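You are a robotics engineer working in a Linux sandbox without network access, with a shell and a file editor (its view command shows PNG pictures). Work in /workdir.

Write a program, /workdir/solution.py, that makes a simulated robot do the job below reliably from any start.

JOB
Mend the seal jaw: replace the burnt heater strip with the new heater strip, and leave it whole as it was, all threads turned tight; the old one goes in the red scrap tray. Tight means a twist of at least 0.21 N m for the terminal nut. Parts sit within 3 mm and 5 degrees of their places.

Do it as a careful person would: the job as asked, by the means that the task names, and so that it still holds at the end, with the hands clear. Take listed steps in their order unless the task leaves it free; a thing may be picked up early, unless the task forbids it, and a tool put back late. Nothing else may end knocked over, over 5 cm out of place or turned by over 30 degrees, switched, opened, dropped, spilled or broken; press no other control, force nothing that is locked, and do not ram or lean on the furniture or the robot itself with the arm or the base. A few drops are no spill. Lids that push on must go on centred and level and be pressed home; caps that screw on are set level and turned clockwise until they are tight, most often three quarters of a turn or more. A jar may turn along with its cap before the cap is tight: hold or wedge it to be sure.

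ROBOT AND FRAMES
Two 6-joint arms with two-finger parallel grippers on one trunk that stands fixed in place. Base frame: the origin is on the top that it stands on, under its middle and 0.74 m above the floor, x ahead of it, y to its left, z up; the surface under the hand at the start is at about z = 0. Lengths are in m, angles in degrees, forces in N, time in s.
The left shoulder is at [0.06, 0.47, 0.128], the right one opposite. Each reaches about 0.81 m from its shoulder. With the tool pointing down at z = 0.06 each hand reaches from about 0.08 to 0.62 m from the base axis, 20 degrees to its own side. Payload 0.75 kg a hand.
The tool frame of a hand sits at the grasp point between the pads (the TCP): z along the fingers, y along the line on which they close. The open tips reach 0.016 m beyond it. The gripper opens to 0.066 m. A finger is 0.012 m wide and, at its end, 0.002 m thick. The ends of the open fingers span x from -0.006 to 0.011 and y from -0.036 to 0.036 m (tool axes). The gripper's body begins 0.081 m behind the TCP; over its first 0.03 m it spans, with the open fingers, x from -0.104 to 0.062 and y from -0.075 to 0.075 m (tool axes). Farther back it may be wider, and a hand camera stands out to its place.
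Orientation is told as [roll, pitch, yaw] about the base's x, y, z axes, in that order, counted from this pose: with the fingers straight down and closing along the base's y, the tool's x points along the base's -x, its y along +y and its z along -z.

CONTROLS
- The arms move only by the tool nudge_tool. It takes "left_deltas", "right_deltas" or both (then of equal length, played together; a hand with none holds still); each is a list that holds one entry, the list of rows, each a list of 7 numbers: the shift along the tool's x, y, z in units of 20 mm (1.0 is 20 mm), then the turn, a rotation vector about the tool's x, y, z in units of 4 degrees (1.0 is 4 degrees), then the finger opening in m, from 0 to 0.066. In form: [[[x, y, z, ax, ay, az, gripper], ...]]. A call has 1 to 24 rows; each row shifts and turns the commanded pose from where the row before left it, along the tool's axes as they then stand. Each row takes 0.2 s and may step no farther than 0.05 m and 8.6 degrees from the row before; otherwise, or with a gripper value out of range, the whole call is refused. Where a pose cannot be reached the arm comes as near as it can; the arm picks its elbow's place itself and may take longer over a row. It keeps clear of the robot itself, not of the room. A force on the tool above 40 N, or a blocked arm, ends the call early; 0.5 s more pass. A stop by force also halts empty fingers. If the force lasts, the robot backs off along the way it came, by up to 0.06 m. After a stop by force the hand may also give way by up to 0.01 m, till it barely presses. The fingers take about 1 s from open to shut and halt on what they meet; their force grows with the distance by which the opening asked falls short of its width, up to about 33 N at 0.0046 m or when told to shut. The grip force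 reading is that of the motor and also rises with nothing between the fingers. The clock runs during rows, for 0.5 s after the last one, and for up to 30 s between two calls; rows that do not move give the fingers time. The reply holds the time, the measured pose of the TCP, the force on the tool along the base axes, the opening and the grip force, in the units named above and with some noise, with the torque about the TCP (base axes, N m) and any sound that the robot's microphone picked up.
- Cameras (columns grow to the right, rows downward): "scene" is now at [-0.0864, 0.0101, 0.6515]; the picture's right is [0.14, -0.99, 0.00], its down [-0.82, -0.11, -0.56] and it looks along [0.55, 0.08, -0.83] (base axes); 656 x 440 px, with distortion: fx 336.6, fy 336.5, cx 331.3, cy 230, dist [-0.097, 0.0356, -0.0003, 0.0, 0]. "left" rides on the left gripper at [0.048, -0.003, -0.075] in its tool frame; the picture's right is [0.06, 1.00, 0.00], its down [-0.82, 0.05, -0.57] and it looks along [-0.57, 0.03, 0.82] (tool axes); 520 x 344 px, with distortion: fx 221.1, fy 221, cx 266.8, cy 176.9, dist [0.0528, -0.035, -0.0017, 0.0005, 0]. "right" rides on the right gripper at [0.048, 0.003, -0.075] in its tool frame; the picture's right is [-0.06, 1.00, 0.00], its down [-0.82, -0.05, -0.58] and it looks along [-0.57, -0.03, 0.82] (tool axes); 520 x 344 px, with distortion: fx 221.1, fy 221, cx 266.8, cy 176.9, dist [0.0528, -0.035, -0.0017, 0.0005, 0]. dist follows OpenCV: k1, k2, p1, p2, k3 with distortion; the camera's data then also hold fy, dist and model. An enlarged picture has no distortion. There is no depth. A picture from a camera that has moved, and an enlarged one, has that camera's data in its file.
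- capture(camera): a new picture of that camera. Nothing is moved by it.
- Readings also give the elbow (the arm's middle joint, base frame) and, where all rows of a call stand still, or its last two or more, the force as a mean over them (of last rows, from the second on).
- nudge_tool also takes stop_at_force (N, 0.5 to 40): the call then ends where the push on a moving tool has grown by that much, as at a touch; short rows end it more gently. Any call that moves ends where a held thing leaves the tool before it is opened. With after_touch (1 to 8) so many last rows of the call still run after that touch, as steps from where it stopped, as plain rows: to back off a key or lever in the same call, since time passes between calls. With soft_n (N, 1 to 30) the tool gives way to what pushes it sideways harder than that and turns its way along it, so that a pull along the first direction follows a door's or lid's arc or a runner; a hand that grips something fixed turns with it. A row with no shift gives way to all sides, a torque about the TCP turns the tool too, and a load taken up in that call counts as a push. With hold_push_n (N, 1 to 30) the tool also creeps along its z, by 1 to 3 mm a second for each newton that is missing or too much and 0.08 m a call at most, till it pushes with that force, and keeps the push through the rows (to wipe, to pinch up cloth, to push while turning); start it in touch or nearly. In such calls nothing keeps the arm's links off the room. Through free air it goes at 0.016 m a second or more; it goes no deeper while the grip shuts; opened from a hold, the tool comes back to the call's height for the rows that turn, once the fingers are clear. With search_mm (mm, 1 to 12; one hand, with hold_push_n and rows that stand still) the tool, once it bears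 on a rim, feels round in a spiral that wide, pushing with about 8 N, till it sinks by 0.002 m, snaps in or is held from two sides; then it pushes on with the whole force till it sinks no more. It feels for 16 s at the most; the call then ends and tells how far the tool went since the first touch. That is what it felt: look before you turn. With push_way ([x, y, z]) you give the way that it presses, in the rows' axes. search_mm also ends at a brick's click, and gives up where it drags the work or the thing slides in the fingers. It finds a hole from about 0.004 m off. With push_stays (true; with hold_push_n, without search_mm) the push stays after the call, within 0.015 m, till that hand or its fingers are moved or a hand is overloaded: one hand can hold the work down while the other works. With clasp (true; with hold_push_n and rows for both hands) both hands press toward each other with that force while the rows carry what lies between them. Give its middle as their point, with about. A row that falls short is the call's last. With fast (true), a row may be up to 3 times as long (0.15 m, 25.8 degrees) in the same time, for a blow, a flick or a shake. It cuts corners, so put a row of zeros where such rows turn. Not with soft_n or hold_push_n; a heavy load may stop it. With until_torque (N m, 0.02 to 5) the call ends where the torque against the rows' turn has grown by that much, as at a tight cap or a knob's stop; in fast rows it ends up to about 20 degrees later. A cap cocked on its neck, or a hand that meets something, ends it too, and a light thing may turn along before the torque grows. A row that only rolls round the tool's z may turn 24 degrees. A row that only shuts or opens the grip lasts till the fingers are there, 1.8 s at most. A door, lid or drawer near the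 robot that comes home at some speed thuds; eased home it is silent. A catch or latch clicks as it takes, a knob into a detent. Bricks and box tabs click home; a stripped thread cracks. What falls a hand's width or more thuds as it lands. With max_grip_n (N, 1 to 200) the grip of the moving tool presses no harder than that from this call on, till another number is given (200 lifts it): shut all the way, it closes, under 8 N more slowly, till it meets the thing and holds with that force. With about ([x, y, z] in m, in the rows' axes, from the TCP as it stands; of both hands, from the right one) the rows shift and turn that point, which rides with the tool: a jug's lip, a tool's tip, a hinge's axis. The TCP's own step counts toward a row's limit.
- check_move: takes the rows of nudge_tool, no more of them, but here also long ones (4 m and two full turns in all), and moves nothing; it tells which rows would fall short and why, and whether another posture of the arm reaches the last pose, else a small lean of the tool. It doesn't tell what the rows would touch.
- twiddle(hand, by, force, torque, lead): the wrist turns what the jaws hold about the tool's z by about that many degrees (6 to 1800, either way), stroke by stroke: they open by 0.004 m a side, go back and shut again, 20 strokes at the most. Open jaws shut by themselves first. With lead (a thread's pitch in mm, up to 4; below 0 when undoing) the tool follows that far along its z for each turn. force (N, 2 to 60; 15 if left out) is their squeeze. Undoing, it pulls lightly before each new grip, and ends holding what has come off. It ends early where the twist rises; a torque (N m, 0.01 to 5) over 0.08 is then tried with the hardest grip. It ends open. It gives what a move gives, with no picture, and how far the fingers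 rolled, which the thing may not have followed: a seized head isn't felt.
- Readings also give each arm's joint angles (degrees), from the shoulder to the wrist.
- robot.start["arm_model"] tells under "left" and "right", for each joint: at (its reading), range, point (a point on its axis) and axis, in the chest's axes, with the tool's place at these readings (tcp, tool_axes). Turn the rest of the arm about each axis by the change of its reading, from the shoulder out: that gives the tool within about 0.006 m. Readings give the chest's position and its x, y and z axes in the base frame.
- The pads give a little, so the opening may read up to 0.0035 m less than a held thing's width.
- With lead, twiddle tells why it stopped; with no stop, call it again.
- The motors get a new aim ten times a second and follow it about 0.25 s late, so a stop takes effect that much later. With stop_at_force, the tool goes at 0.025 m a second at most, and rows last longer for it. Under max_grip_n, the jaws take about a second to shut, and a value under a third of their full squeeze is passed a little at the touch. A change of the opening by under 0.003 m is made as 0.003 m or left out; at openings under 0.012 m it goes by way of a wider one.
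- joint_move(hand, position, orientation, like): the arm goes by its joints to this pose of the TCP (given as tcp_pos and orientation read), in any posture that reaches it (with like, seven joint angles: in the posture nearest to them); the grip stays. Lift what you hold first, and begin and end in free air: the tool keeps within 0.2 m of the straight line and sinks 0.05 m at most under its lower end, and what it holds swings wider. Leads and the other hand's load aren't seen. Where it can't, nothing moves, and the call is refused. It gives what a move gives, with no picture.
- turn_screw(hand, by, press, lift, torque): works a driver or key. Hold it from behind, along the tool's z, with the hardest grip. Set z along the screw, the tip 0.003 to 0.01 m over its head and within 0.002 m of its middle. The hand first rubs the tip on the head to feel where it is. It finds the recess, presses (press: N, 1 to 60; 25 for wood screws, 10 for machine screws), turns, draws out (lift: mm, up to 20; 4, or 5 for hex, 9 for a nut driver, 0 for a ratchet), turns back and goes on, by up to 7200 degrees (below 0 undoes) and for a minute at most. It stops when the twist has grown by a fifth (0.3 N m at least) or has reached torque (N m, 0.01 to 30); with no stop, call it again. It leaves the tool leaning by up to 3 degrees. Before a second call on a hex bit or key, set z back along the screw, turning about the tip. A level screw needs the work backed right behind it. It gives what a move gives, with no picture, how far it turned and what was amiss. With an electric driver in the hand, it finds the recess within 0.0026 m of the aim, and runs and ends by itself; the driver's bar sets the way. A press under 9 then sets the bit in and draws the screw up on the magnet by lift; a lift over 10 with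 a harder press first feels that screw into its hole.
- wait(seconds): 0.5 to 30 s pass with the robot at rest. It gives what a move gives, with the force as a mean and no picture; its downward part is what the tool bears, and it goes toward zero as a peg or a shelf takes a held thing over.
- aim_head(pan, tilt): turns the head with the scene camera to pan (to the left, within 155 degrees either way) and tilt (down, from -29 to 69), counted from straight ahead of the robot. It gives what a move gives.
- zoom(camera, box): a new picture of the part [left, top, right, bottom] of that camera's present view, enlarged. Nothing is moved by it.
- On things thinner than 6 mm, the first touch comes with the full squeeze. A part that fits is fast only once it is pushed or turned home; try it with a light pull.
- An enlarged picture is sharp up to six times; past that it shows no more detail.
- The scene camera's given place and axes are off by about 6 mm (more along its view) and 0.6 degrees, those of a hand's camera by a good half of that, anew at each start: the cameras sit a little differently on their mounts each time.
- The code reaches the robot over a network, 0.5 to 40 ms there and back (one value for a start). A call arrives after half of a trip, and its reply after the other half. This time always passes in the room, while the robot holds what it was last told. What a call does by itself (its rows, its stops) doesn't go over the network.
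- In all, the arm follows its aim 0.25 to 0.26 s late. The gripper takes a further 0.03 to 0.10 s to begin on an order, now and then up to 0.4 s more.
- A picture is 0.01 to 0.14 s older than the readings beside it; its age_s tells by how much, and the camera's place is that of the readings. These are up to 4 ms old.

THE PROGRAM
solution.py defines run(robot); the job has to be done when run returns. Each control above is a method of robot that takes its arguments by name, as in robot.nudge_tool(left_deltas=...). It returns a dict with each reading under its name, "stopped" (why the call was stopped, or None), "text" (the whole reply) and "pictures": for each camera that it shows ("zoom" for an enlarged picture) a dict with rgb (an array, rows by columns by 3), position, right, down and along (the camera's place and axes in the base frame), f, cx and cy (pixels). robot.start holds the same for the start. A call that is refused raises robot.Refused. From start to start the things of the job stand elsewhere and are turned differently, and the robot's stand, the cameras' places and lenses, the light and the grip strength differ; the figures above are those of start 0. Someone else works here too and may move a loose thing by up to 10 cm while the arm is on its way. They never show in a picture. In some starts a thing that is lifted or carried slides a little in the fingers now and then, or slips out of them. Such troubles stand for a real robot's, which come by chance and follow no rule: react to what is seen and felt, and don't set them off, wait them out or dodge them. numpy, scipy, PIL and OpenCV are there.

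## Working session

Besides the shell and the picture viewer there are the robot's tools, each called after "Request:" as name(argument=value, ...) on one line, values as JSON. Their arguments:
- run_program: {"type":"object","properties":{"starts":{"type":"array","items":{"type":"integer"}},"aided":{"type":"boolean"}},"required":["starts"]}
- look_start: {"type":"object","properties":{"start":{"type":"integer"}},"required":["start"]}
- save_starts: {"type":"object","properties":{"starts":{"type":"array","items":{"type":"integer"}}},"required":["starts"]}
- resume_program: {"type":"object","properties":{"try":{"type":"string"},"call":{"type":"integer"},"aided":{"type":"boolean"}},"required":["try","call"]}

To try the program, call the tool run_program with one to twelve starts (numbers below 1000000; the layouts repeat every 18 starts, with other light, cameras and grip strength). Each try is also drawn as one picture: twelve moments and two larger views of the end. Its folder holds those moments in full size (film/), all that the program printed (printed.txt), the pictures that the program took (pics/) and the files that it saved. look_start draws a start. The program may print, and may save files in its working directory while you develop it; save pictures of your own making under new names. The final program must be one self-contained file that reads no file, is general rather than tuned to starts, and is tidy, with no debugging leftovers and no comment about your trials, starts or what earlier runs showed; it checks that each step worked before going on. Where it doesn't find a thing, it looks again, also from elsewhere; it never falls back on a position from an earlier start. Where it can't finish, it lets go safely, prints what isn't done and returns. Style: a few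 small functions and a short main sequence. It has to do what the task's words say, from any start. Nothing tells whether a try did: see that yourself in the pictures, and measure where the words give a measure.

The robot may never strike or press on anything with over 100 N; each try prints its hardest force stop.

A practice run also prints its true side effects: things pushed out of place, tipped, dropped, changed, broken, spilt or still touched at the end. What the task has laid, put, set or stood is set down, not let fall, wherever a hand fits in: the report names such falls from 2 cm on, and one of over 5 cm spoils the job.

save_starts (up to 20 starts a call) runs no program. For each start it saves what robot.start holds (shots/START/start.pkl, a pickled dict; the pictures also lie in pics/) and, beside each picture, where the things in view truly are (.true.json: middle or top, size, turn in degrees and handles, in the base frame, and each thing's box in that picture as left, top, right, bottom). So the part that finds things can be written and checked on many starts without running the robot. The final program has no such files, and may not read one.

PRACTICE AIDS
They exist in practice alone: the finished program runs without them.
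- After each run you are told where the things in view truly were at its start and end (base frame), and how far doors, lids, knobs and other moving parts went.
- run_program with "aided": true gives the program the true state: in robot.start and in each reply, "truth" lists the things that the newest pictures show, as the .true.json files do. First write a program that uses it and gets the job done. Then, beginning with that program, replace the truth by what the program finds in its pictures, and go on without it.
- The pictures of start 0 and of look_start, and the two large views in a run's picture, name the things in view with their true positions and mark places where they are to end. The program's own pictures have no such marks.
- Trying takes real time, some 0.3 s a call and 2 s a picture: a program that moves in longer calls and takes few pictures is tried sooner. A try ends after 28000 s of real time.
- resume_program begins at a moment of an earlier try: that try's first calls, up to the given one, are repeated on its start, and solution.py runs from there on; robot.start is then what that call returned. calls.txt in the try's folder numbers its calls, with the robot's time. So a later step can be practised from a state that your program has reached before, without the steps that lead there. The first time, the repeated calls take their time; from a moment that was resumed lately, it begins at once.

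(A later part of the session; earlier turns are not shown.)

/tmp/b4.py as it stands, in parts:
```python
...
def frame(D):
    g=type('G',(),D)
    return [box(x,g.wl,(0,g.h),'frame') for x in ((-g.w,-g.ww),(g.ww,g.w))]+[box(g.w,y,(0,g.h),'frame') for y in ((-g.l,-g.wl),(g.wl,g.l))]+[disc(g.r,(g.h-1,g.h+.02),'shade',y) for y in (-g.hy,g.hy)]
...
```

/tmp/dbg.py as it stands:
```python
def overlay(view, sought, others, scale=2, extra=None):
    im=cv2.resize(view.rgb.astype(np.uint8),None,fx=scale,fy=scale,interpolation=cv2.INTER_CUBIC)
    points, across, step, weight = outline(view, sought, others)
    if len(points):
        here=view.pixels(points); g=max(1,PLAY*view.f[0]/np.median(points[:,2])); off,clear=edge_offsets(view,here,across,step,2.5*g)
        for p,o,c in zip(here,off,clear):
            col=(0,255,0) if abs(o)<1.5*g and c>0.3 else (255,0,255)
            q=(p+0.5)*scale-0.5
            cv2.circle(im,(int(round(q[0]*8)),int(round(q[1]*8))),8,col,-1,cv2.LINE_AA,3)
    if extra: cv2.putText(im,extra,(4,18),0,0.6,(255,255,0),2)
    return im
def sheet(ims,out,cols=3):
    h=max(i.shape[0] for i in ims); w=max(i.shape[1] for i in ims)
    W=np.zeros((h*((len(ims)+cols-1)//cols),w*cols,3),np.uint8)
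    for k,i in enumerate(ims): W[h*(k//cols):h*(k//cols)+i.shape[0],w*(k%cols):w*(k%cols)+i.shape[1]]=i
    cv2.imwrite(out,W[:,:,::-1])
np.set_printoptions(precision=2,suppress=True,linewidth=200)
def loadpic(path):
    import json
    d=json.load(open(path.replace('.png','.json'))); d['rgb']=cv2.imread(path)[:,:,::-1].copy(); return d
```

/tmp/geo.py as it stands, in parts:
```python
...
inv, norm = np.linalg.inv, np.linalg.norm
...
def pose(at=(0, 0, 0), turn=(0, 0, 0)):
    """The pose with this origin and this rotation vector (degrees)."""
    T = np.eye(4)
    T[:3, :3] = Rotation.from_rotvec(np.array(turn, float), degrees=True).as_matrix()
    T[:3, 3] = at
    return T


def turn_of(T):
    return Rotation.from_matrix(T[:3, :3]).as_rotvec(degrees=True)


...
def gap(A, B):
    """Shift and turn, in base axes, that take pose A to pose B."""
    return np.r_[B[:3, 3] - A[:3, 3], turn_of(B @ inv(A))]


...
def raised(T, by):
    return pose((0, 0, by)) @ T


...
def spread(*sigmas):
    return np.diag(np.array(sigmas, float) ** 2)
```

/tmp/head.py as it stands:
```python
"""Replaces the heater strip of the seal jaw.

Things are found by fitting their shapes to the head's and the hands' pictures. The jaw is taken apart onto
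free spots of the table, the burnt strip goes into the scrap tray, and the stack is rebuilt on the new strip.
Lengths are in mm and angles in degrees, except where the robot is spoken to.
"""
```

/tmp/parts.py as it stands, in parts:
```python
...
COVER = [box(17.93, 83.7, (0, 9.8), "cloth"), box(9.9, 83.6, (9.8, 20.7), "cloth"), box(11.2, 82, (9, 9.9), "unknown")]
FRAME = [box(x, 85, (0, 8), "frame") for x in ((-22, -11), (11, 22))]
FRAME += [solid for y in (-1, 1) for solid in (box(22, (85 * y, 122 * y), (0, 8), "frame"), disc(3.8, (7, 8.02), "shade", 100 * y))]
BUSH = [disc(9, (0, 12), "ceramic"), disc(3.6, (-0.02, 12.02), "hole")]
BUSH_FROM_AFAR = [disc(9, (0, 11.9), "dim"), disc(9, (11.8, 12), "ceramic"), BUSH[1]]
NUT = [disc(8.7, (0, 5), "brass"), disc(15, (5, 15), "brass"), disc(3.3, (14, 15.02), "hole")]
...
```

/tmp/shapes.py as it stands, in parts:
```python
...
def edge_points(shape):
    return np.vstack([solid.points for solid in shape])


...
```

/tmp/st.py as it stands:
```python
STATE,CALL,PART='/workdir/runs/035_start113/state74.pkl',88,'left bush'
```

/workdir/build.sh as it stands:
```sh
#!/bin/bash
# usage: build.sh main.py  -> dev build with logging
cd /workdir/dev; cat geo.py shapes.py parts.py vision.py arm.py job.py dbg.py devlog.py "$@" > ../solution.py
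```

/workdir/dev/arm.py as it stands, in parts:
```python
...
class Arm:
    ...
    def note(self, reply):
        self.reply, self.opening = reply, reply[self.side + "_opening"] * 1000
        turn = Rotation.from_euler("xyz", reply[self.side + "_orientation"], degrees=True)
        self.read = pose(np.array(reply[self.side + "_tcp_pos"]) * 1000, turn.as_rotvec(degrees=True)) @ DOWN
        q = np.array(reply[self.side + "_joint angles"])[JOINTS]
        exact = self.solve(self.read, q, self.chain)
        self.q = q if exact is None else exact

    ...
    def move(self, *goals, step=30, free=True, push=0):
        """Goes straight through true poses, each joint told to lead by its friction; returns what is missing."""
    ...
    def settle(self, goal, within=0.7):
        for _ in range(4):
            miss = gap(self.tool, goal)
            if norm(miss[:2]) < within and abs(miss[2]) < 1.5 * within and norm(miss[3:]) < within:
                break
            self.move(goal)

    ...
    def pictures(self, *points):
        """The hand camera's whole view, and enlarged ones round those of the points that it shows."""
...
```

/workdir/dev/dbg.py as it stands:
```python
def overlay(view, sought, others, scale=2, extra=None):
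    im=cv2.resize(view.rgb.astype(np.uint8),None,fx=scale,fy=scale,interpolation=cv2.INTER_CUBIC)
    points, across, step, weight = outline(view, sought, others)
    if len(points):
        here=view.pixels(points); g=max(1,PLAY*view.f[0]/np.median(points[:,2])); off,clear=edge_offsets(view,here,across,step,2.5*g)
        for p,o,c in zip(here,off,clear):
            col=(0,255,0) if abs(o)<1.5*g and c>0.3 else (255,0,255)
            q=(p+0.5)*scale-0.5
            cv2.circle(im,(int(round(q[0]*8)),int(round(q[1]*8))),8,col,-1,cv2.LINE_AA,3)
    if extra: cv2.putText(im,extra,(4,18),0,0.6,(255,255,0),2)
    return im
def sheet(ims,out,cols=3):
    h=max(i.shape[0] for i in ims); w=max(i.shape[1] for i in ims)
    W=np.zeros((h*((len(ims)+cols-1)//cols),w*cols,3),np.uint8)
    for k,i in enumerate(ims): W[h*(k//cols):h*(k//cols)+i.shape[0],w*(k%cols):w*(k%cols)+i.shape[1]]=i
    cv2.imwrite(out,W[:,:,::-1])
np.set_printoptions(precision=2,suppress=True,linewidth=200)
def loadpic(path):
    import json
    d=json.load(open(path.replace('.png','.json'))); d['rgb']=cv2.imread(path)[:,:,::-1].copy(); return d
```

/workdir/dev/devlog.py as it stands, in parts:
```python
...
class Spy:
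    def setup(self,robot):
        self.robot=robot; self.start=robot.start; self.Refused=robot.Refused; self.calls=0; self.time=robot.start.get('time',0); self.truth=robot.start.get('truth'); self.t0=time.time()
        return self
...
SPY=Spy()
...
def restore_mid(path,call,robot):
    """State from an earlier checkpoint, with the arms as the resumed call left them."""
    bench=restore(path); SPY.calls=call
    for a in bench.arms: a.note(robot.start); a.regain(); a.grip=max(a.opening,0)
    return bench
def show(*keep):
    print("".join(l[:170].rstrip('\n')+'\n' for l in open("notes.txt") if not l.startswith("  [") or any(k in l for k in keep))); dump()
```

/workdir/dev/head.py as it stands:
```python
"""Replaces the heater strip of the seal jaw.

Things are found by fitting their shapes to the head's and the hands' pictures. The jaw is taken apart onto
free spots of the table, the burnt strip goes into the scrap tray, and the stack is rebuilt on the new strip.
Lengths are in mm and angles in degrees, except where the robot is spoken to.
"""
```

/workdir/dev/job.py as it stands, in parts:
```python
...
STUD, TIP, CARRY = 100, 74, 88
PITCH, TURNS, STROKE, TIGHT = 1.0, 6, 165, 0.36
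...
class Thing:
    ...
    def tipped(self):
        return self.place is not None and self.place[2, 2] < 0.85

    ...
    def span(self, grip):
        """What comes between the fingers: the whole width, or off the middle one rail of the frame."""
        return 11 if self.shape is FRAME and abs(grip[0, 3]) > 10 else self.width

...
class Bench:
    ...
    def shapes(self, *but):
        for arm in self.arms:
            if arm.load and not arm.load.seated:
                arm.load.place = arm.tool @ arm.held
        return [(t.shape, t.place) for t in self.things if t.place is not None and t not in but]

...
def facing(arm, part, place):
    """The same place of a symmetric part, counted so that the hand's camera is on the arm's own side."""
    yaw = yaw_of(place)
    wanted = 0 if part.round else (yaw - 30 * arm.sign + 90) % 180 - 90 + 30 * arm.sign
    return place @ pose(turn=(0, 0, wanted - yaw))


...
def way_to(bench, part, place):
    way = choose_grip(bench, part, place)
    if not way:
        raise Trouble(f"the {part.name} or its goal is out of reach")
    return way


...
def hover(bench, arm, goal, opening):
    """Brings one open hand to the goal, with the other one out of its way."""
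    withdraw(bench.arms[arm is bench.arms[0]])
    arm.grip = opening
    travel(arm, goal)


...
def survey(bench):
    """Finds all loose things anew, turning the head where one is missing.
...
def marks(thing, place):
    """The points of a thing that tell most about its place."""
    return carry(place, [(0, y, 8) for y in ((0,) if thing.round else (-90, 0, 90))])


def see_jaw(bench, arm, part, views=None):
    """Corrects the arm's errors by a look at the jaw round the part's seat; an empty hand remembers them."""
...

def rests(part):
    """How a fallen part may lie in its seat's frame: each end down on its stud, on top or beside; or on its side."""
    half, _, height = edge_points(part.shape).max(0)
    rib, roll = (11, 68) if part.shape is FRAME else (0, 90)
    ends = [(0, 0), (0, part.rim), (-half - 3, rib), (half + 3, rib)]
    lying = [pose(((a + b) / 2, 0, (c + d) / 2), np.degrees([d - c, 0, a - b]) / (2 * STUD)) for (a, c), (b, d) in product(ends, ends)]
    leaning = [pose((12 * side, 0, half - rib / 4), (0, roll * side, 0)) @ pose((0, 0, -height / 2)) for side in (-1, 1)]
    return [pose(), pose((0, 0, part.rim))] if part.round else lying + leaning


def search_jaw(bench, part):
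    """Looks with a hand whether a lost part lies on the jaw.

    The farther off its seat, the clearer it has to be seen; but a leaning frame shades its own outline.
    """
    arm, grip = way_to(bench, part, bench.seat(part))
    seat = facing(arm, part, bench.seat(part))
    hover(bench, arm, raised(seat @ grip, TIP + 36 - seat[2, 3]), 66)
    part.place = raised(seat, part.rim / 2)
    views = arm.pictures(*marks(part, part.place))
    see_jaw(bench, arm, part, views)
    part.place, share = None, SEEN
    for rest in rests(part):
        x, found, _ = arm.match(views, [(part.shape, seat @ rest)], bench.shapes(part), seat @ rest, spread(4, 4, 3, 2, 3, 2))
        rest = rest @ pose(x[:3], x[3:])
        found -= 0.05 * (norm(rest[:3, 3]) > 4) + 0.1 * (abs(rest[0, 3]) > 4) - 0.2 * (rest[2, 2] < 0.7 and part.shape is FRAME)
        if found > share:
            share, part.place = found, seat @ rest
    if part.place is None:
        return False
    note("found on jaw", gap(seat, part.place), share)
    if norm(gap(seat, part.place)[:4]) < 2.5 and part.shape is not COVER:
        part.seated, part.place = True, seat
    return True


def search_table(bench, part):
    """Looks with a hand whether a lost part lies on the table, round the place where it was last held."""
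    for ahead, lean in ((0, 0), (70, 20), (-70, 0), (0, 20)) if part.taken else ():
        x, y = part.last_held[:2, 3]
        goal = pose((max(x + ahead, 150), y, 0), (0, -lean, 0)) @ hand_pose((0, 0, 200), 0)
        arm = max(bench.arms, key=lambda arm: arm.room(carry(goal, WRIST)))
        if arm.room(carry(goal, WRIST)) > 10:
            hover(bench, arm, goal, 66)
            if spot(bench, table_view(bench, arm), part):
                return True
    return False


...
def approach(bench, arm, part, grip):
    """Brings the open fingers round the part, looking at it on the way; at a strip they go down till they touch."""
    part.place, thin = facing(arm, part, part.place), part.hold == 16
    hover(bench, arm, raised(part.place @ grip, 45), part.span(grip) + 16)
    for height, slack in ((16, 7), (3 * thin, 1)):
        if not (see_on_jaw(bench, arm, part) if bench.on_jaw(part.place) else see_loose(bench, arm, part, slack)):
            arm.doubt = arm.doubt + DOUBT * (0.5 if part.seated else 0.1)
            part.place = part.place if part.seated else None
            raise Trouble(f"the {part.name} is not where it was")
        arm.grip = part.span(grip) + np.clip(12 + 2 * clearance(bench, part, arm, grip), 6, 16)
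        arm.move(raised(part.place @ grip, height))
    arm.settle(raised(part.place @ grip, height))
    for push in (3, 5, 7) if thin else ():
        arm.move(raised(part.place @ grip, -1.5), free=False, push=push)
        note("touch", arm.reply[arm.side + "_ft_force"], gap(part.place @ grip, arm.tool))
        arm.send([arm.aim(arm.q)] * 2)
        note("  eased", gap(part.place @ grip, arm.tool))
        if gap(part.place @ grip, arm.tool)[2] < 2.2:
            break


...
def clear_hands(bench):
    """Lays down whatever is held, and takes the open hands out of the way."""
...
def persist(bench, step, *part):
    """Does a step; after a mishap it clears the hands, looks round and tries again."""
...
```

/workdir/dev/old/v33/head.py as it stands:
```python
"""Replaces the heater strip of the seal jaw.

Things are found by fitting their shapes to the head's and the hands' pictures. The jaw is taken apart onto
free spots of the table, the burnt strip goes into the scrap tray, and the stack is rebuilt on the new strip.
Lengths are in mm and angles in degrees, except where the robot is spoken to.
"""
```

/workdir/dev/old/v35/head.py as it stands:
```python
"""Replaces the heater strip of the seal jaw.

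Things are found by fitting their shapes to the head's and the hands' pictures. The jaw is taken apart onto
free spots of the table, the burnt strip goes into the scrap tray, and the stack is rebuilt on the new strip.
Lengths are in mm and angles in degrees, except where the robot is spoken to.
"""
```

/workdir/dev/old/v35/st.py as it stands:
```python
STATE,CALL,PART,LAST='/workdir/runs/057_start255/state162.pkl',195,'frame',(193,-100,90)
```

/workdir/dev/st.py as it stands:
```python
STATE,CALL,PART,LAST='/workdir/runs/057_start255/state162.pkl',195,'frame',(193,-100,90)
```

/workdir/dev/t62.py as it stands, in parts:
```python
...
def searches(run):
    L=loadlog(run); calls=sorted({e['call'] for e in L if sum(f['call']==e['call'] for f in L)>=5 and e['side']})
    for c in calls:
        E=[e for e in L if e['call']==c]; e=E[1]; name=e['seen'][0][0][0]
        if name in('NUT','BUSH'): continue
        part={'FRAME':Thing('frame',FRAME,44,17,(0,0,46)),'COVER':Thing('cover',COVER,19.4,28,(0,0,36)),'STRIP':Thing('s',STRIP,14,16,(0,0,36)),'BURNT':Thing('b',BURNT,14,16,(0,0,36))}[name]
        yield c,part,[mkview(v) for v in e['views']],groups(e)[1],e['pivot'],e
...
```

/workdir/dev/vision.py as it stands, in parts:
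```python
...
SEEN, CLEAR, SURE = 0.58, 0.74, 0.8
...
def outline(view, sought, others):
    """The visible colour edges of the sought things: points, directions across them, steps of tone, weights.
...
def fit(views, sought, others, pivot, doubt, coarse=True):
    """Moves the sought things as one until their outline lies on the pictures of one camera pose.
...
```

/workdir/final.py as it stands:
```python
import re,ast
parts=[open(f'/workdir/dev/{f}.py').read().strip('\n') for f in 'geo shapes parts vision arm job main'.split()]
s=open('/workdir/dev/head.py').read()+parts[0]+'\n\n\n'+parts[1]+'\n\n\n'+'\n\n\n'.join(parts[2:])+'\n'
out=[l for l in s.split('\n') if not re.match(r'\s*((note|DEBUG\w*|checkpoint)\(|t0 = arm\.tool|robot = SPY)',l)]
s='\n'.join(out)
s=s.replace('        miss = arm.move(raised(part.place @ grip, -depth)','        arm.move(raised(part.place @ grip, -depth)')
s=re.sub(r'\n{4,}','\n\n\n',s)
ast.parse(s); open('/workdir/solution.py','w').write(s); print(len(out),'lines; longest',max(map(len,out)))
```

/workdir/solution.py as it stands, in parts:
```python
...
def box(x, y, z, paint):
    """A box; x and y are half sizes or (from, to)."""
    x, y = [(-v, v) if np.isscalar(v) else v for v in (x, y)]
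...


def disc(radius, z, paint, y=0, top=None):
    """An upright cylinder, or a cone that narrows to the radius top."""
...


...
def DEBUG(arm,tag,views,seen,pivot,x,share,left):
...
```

View /tmp/m.jpg

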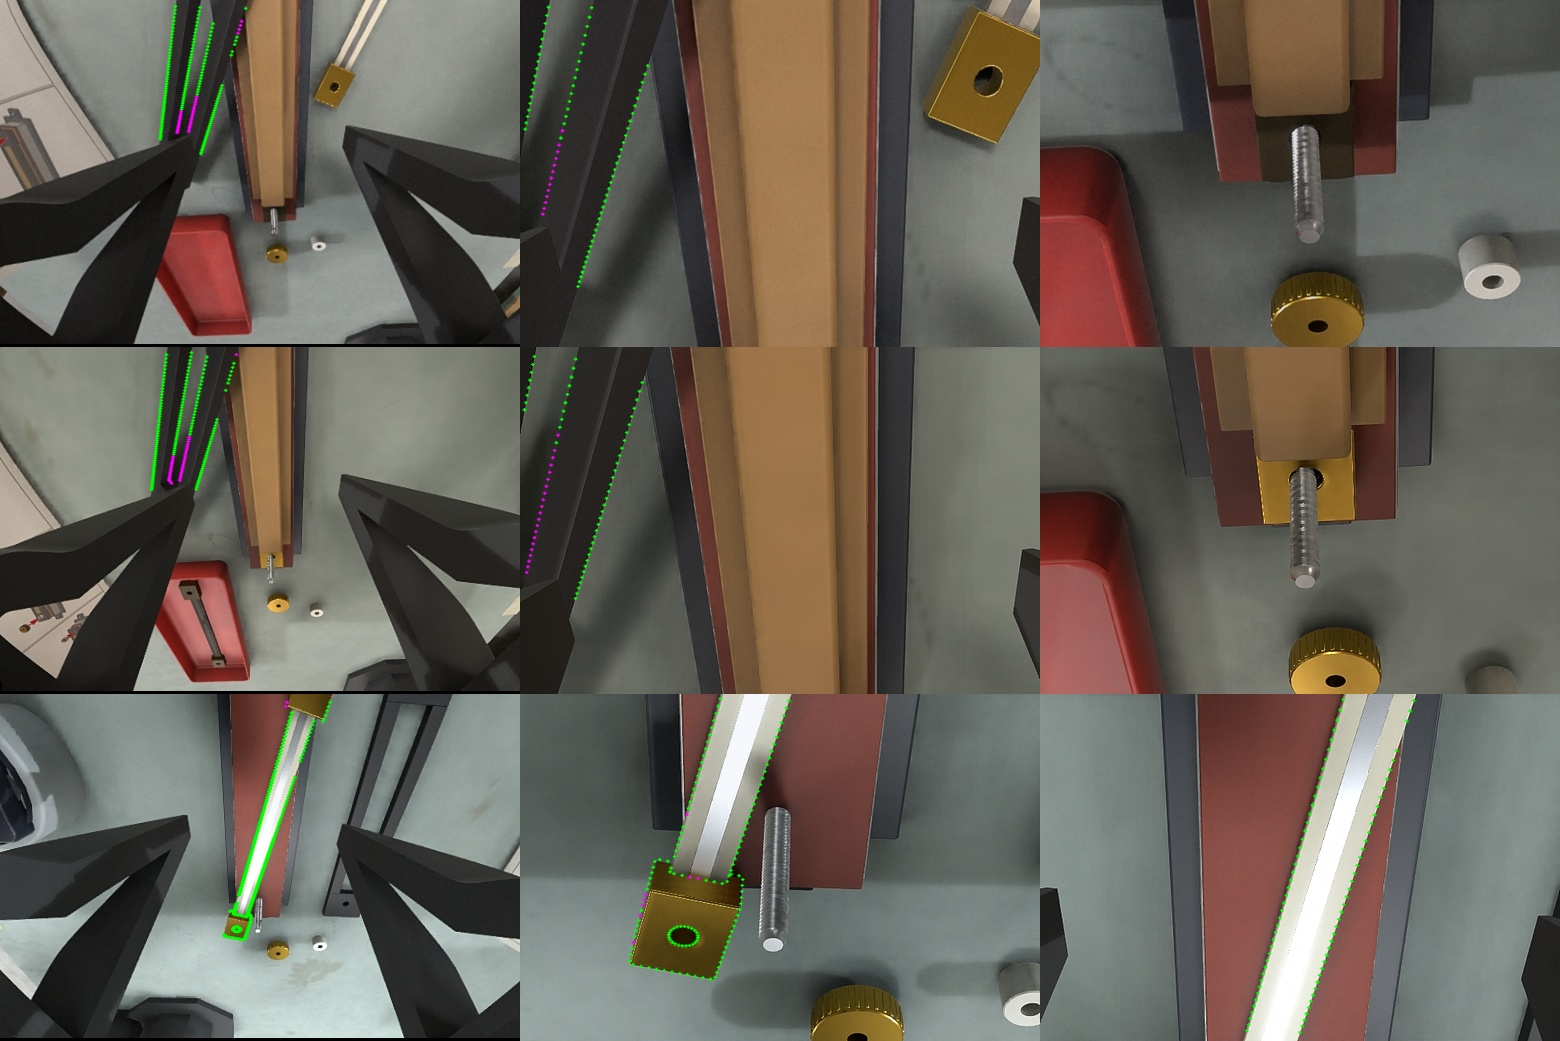

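```bash
cd /workdir; python3 - <<'E'
p='/workdir/dev/job.py'; s=open(p).read()
def rep(a,b):
    global s
    assert s.count(a)==1,a
    s=s.replace(a,b)
rep('self.place[2, 2] < 0.85','self.place[2, 2] < 0.68')
rep(s[s.index('def rests(part):'):s.index('def search_table')],'''def rests(part):
    """How a fallen part may lie, in its seat's frame.

    Each end may be down on its stud, on top of it or beside it; the part may lean on the studs or lie askew,
    and the frame may hang by its slot on one stud.
    """
    half, _, height = edge_points(part.shape).max(0)
    rib, roll = (11, 68) if part.shape is FRAME else (0, 90)
    ends, corners = [(0, 0), (0, part.rim), (-half - 3, rib), (half + 3, rib)], list(product((-1, 1), (-1, 1)))
    lying = [pose(((a + b) / 2, 0, (c + d) / 2), np.degrees([d - c, 0, a - b]) / (2 * STUD)) for (a, c), (b, d) in product(ends, ends)]
    leaning = [pose((12 * a, 0, half - rib / 4), (0, roll * a, 0)) @ pose((0, 0, -height / 2)) for a in (-1, 1)]
    askew = [pose((0, 30 * b, rib), (0, 0, 10 * a)) for a, b in corners]
    hanging = [pose((39 * a, 36 * b, -9), (3 * b, 39 * a, 32 * a * b)) for a, b in corners if part.shape is FRAME]
    return [pose(), pose((0, 0, part.rim))] if part.round else lying + leaning + askew + hanging


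def best_rest(arm, views, part, others, seat):
    """The way of lying on the jaw that the pictures show, or None.

    The farther off its seat, the clearer a part has to be seen; but a tilted frame shades its own outline.
    """
    best, share = None, SEEN
    for rest in rests(part):
        doubt = spread(4, 4, 3, 2, 3, 2) + spread(9, 20, 0, 0, 3, 6) * (rest[1, 3] != 0 and rest[2, 3] >= 0)
        x, found, _ = arm.match(views, [(part.shape, seat @ rest)], others, seat @ rest, doubt)
        rest = rest @ pose(x[:3], x[3:])
        found -= 0.05 * (norm(rest[:3, 3]) > 4) + 0.1 * (abs(rest[0, 3]) > 4)
        found += 0.2 * (part.shape is FRAME) if rest[2, 2] < 0.85 else -0.3 * (rest[2, 3] < -3)
        if found > share:
            share, best = found, seat @ rest
    return best


def search_jaw(bench, part):
    """Looks with a hand whether a lost part lies on the jaw."""
    arm, grip = way_to(bench, part, bench.seat(part))
    seat = facing(arm, part, bench.seat(part))
    hover(bench, arm, raised(seat @ grip, TIP + 36 - seat[2, 3]), 66)
    part.place = raised(seat, part.rim / 2)
    views = arm.pictures(*marks(part, part.place))
    see_jaw(bench, arm, part, views)
    part.place = best_rest(arm, views, part, bench.shapes(part), seat)
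    note("found on jaw", part.place is not None and gap(seat, part.place))
    if part.place is not None and norm(gap(seat, part.place)[:4]) < 2.5 and part.shape is not COVER:
        part.seated, part.place = True, seat
    return part.place is not None


''')
rep('hover(bench, arm, raised(part.place @ grip, 45), part.span(grip) + 16)','hover(bench, arm, part.place @ raised(grip, 45), part.span(grip) + 16)')
rep('''        arm.move(raised(part.place @ grip, height))
    arm.settle(raised(part.place @ grip, height))
''','''        arm.move(part.place @ raised(grip, height))
    arm.settle(part.place @ raised(grip, height))
''')
open(p,'w').write(s)
E
cat > dev/t63.py <<'E'
import sys
src=open('/workdir/dev/t62.py').read().split("if __name__")[0]; exec(src)
class A:
    def match(self,views,sought,others,pivot,doubt):
        r=fit(views,sought,others,pivot,doubt); self.all.append(r[1]); return r
import glob,re
for run in sys.argv[1:]:
    notes=open(f'/workdir/runs/{run}/notes.txt').read().split('\n'); last=None
    for c,part,views,others,seat,e in searches(run):
        ev=[l for l in notes if l.startswith('DROP') and int(l.split()[1])<c]
        if (part.name,len(ev))==last: continue
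        last=(part.name,len(ev)); a=A(); a.all=[]; t=time.time(); r=best_rest(a,views,part,others,seat)
        print(run,c,part.name,None if r is None else (inv(seat)@r)[:3,3].round(),None if r is None else turn_of(inv(seat)@r).round(),'max',round(max(a.all),2),int(np.argmax(a.all)),f'{time.time()-t:.0f}s','|',ev and ev[-1][5:120])
E
(python3 dev/t63.py 062_start265 062_start266 062_start267 062_start260 > /tmp/a.txt 2>&1 &) ; python3 dev/t63.py 062_start261 062_start262 062_start263 062_start264 061_start255; sleep 20; cat /tmp/a.txt
```

```text
062_start261 354 frame None None max 0.46 2 19s | []
062_start262 286 b [-0. -1.  1.] [-1.  0.  0.] max 0.97 19 13s | []
062_start263 296 b [-0.  1.  1.] [1. 0. 0.] max 0.97 0 15s | 188 frame at [266.  56.  87.] now [('clamp frame', [0.417, 0.055, 0.004], -79.0, 0)]
061_start255 242 frame [-10.   2.  18.] [  0. -63.  -0.] max 0.58 16 19s | []
```

```bash
sleep 15; cat /tmp/a.txt; cd /workdir; ls runs/062_start265/state* runs/062_start266/state* runs/062_start267/state* runs/062_start261/state* | tr '\n' ' '; cat dev/e31.py
```

```text
062_start265 237 frame [ 38. -36. -10.] [ -3.  39. -32.] max 0.84 24 18s | 188 frame at [ 306. -118.   86.] now [('clamp frame', [0.339, -0.136, 0.043], -119.0, 41)]
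062_start266 315 b [0. 0. 1.] [ 0. -0. -0.] max 0.98 8 15s | 261 burnt strip at [194.   5.  69.] now [('burnt heater strip', [0.2, 0.0, 0.041], -90.0, 0)]
062_start266 513 s [  1. -35.  -1.] [ -1.  -0. -13.] max 0.99 18 13s | 460 new strip at [189. -36.  85.] now [('new heater strip', [0.201, -0.035, 0.041], 77.0, 0)]
062_start267 260 cover [ 1. -2.  0.] [ 0. -0. -0.] max 1.0 0 15s | 213 cover at [298. -60.  75.] now [('seal cover', [0.301, -0.051, 0.047], -90.0, 0)]
062_start267 483 frame [ 40. -37. -10.] [ -2.  38. -33.] max 0.7 24 12s | 435 frame at [302. -88.  87.] now [('clamp frame', [0.341, -0.086, 0.043], -120.0, 40)]
062_start260 234 frame [-0.  0.  0.] [-0.  0.  0.] max 0.97 0 10s | 190 frame at [262. -55.  77.] now [('clamp frame', [0.25, -0.05, 0.05], -90.0, 0)]
062_start260 432 s [ 0.  6. 39.] [0. 0. 0.] max 0.97 5 8s | 378 new strip at [262. -57.  85.] now [('new heater strip', [0.25, -0.043, 0.079], -90.0, 0)]
runs/062_start261/state10.pkl runs/062_start261/state126.pkl runs/062_start261/state17.pkl runs/062_start261/state176.pkl runs/062_start261/state193.pkl runs/062_start261/state418.pkl runs/062_start261/state78.pkl runs/062_start261/state821.pkl runs/062_start265/state10.pkl runs/062_start265/state135.pkl runs/062_start265/state153.pkl runs/062_start265/state17.pkl runs/062_start265/state666.pkl runs/062_start265/state67.pkl runs/062_start265/state85.pkl runs/062_start266/state10.pkl runs/062_start266/state137.pkl runs/062_start266/state156.pkl runs/062_start266/state17.pkl runs/062_start266/state201.pkl runs/062_start266/state226.pkl runs/062_start266/state370.pkl runs/062_start266/state69.pkl runs/062_start266/state824.pkl runs/062_start266/state86.pkl runs/062_start267/state10.pkl runs/062_start267/state137.pkl runs/062_start267/state154.pkl runs/062_start267/state17.pkl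 runs/062_start267/state197.pkl runs/062_start267/state283.pkl runs/062_start267/state344.pkl runs/062_start267/state383.pkl runs/062_start267/state418.pkl runs/062_start267/state71.pkl runs/062_start267/state88.pkl runs/062_start267/state917.pkl def run(robot):
    robot=SPY.setup(robot); bench=restore_mid(STATE,CALL,robot); T=bench.T; part=T[PART]
    part.place,part.seated,part.last_held=None,False,pose(LAST)
    try:
        clear_hands(bench); survey(bench)
        print(persist(bench,put_on,part))
    finally: show()
```

```bash
cd /workdir; for a in "265 189" "266 461" "261 62"; do set -- $a; sed -n ${2}p runs/062_start$1/calls.txt; done
cat > dev/e35.py <<'E'
def run(robot):
    STATE,CALL,PART,LAST,STEP=min(CASES,key=lambda c:abs(c[0]-robot.start['time']))[1:]
    robot=SPY.setup(robot); bench=restore_mid('/workdir/runs/'+STATE,CALL,robot); T=bench.T; part=T[PART]
    part.place,part.seated,part.last_held,part.searches=None,False,pose(LAST),0
    if part.shape is NUT: part.undone=360*TURNS
    try:
        clear_hands(bench); survey(bench)
        print(persist(bench,globals()[STEP],part))
    finally: show()
E
python3 - <<'E'
C=[]
for k,st,call,part,last,step in ((265,153,189,'frame',(306,-118,86),'take_off'),(266,370,461,'new strip',(189,-36,85),'put_on'),(261,17,62,'left nut',(310,5,89),'take_off')):
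    t=float(open(f'/workdir/runs/062_start{k}/calls.txt').read().split('\n')[call-1].split()[1])
    C.append((t,f'062_start{k}/state{st}.pkl',call,part,last,step))
open('/workdir/dev/st.py','w').write(f'CASES={C}\n'); print(C)
E
./build.sh st.py e35.py
```

```text
189 317.2 s nudge_tool
461 684.1 s nudge_tool
62 125.6 s joint_move
[(317.2, '062_start265/state153.pkl', 189, 'frame', (306, -118, 86), 'take_off'), (684.1, '062_start266/state370.pkl', 461, 'new strip', (189, -36, 85), 'put_on'), (125.6, '062_start261/state17.pkl', 62, 'left nut', (310, 5, 89), 'take_off')]
```

Request:
resume_program(try="062_start265", call=189, aided=true)

```text
start 265: the program ran to its end; ended at 367 s after 39 calls; force stops 0; side effects: none; picture: runs/063_start265/film.png
truly, at the start (base frame, m): new heater strip middle [0.204, -0.191, 0.005], turned -114.0 degrees; seal cover middle [0.3, -0.1, 0.047], turned -90.0 degrees; clamp frame middle [0.3, -0.1, 0.05], turned -90.0 degrees; ceramic bush middle [0.3, 0.0, 0.06], turned -90.0 degrees; ceramic bush middle [0.3, -0.2, 0.06], turned -90.0 degrees; terminal nut middle [0.3, 0.0, 0.073], turned -90.0 degrees; terminal nut middle [0.3, -0.2, 0.073], turned -90.0 degrees; red scrap tray top [0.41, 0.18, 0.004], turned -90.0 degrees; red scrap tray middle [0.41, 0.18, 0.015], turned -90.0 degrees; leaflet middle [0.572, -0.205, 0.133], turned -83.0 degrees
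truly, at the end (base frame, m): new heater strip middle [0.204, -0.191, 0.005], turned -114.0 degrees; seal cover middle [0.299, -0.1, 0.047], turned -91.0 degrees; clamp frame middle [0.394, -0.212, 0.004], turned -90.0 degrees; ceramic bush middle [0.244, 0.1, 0.006], turned -90.0 degrees; ceramic bush middle [0.427, -0.429, 0.006], turned -90.0 degrees; terminal nut middle [0.3, 0.115, 0.008], turned -106.0 degrees; terminal nut middle [0.414, -0.375, 0.008], turned 40.0 degrees; burnt heater strip middle [0.3, -0.1, 0.041], turned -90.0 degrees; red scrap tray top [0.41, 0.18, 0.004], turned -90.0 degrees; leaflet middle [0.572, -0.205, 0.133], turned -83.0 degrees; red scrap tray middle [0.41, 0.18, 0.015], turned -90.0 degrees
True
found on jaw [ 38.35 -35.72 -10.67  -2.91  39.33 -31.95]
fetch frame right [ 0. -0. 90.]
shut frame 43.2 [ 0.17  0.   16.43] [ 0.08 -0.   -0.02]
lift [ 0.15 -0.9   2.05 -0.06  0.06  0.08] 43.2
down frame [ 400. -200.    0.] -0.0 [ 0.47  1.81  0.31  0.03 -0.14  0.35] 43.2 [0.5, 0.9, -1.7]
== 228 t=366.7 take_off frame [('clamp frame', [0.394, -0.212, 0.004], -90.0, 0)]

cost {'joint_move': (2, 1, 2), 'nudge_tool': (14, 37, 47), 'aim_head': (1, 1, 1), 'capture': (6, 6, 0), 'zoom': (16, 11, 0)} real 72
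```

Request:
resume_program(try="062_start261", call=62, aided=true)

```text
start 261: the program ran to its end; ended at 172 s after 35 calls; force stops 0; side effects: none; picture: runs/064_start261/film.png
truly, at the start (base frame, m): new heater strip middle [0.193, -0.158, 0.005], turned 115.0 degrees; seal cover middle [0.3, -0.1, 0.047], turned -90.0 degrees; clamp frame middle [0.3, -0.1, 0.05], turned -90.0 degrees; ceramic bush middle [0.3, 0.0, 0.06], turned -90.0 degrees; ceramic bush middle [0.3, -0.2, 0.06], turned -90.0 degrees; terminal nut middle [0.3, 0.0, 0.073], turned -90.0 degrees; terminal nut middle [0.3, -0.2, 0.073], turned -90.0 degrees; red scrap tray top [0.41, 0.18, 0.004], turned -90.0 degrees; red scrap tray middle [0.41, 0.18, 0.015], turned -90.0 degrees; leaflet middle [0.577, -0.207, 0.133], turned -92.0 degrees
truly, at the end (base frame, m): new heater strip middle [0.193, -0.158, 0.005], turned 115.0 degrees; seal cover middle [0.3, -0.1, 0.047], turned -90.0 degrees; clamp frame middle [0.3, -0.1, 0.05], turned -90.0 degrees; ceramic bush middle [0.3, 0.0, 0.06], turned -90.0 degrees; ceramic bush middle [0.3, -0.2, 0.06], turned -90.0 degrees; terminal nut middle [0.302, 0.116, 0.008], turned -106.0 degrees; terminal nut middle [0.3, -0.2, 0.073], turned -90.0 degrees; burnt heater strip middle [0.3, -0.1, 0.041], turned -90.0 degrees; red scrap tray top [0.41, 0.18, 0.004], turned -90.0 degrees; red scrap tray middle [0.41, 0.18, 0.015], turned -90.0 degrees; leaflet middle [0.577, -0.207, 0.133], turned -92.0 degrees
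True
found on jaw [0.01 0.18 0.14 0.88 0.48 0.04]
fetch left nut left [ -0.  -0. -90.]
stroke 2325 29.0 [-0.73 -0.28 17.98] 0.0
pull free [ 0.35 -1.62  9.37 -0.19  0.05  0.14]
lift [-0.51 -0.    0.19  0.    0.2   0.09] 29.0
down left nut [310. 120.   0.] -0.0 [ 0.35  0.41 -1.43  0.04 -0.03  0.14] 29.0 [0.6, -1.0, 4.3]
== 97 t=172.1 take_off left nut [('terminal nut', [0.302, 0.116, 0.008], -106.0, 0), ('terminal nut', [0.3, -0.2, 0.073], -90.0, 0)]

cost {'joint_move': (2, 2, 1), 'nudge_tool': (19, 50, 44), 'aim_head': (1, 1, 1), 'capture': (6, 6, 0), 'zoom': (7, 5, 0)} real 71
```

```bash
cd /workdir; mkdir -p dev/old/v36; cp dev/*.py dev/old/v36/; python3 final.py; python3 -m pyflakes solution.py 2>&1 | head; python3 - <<'E'
import ast
src=open('/workdir/solution.py').read(); tree=ast.parse(src)
for f in ast.walk(tree):
    if isinstance(f,ast.FunctionDef):
        st={n.id for n in ast.walk(f) if isinstance(n,ast.Name) and isinstance(n.ctx,ast.Store)}|{a.arg for a in f.args.args}
        ld={n.id for n in ast.walk(f) if isinstance(n,ast.Name) and isinstance(n.ctx,ast.Load)}
        u=st-ld-{'_','self'}
        if u: print(f.name,u)
names=[n.name for n in ast.walk(tree) if isinstance(n,(ast.FunctionDef,ast.ClassDef))]+[t.id for n in tree.body if isinstance(n,ast.Assign) for t in ast.walk(n) if isinstance(t,ast.Name) and isinstance(t.ctx,ast.Store)]
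import re
print('unused',[n for n in names if len(re.findall(r'\b'+n+r'\b',src))<2])
print([ (i+1,len(l)) for i,l in enumerate(src.split('\n')) if len(l)>130])
print(re.findall(r'.*(?:note\(|DEBUG|SPY|truth|open\().*',src))
E
```

```text
1462 lines; longest 135
python3.13: No module named pyflakes
confirm {'left'}
unused ['run']
[(135, 132), (970, 135)]
['        self.note(robot.start)', '    def note(self, reply):', '            self.note(self.robot.nudge_tool(**{self.side + "_deltas": [rows]}, **options))', '                return self.note(self.robot.joint_move(hand=self.side, position=(self.sent[:3, 3] / 1000).tolist(),']
```

```bash
cd /workdir; sed -n '135p;970p' solution.py; python3 - <<'E'
p='/workdir/dev/job.py'; s=open(p).read()
def rep(a,b):
    global s
    assert s.count(a)==1,a
    s=s.replace(a,b)
rep('''    lying = [pose(((a + b) / 2, 0, (c + d) / 2), np.degrees([d - c, 0, a - b]) / (2 * STUD)) for (a, c), (b, d) in product(ends, ends)]
''','''    lying = [pose(((a + b) / 2, 0, (c + d) / 2), np.degrees([d - c, 0, a - b]) / (2 * STUD))
             for (a, c), (b, d) in product(ends, ends)]
''')
open(p,'w').write(s)
p='/workdir/dev/parts.py'; s=open(p).read()
rep('''FRAME += [solid for y in (-1, 1) for solid in (box(22, (85 * y, 122 * y), (0, 8), "frame"), disc(3.8, (7, 8.02), "shade", 100 * y))]
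''','''FRAME += [solid for y in (-1, 1) for solid in (
    box(22, (85 * y, 122 * y), (0, 8), "frame"), disc(3.8, (7, 8.02), "shade", 100 * y))]
''')
open(p,'w').write(s)
p='/workdir/final.py'; s=open(p).read()
rep("s=re.sub(r'\\n{4,}'","s=s.replace('x, share, left = fit([close]','x, share, _ = fit([close]')\ns=re.sub(r'\\n{4,}'")
open(p,'w').write(s)
E
python3 final.py; grep -n "fit(\[close\]" solution.py; cp solution.py dev/old/v36/solution_tidy.py
```

```text
FRAME += [solid for y in (-1, 1) for solid in (box(22, (85 * y, 122 * y), (0, 8), "frame"), disc(3.8, (7, 8.02), "shade", 100 * y))]
    lying = [pose(((a + b) / 2, 0, (c + d) / 2), np.degrees([d - c, 0, a - b]) / (2 * STUD)) for (a, c), (b, d) in product(ends, ends)]
1464 lines; longest 130
812:    x, share, _ = fit([close], placed, others, guess, doubt)
815:        x, found, _ = fit([close], [(shape, guess @ side)], others, guess, doubt + spread(0, 0, 0, 0, 0, len(sides)))
```

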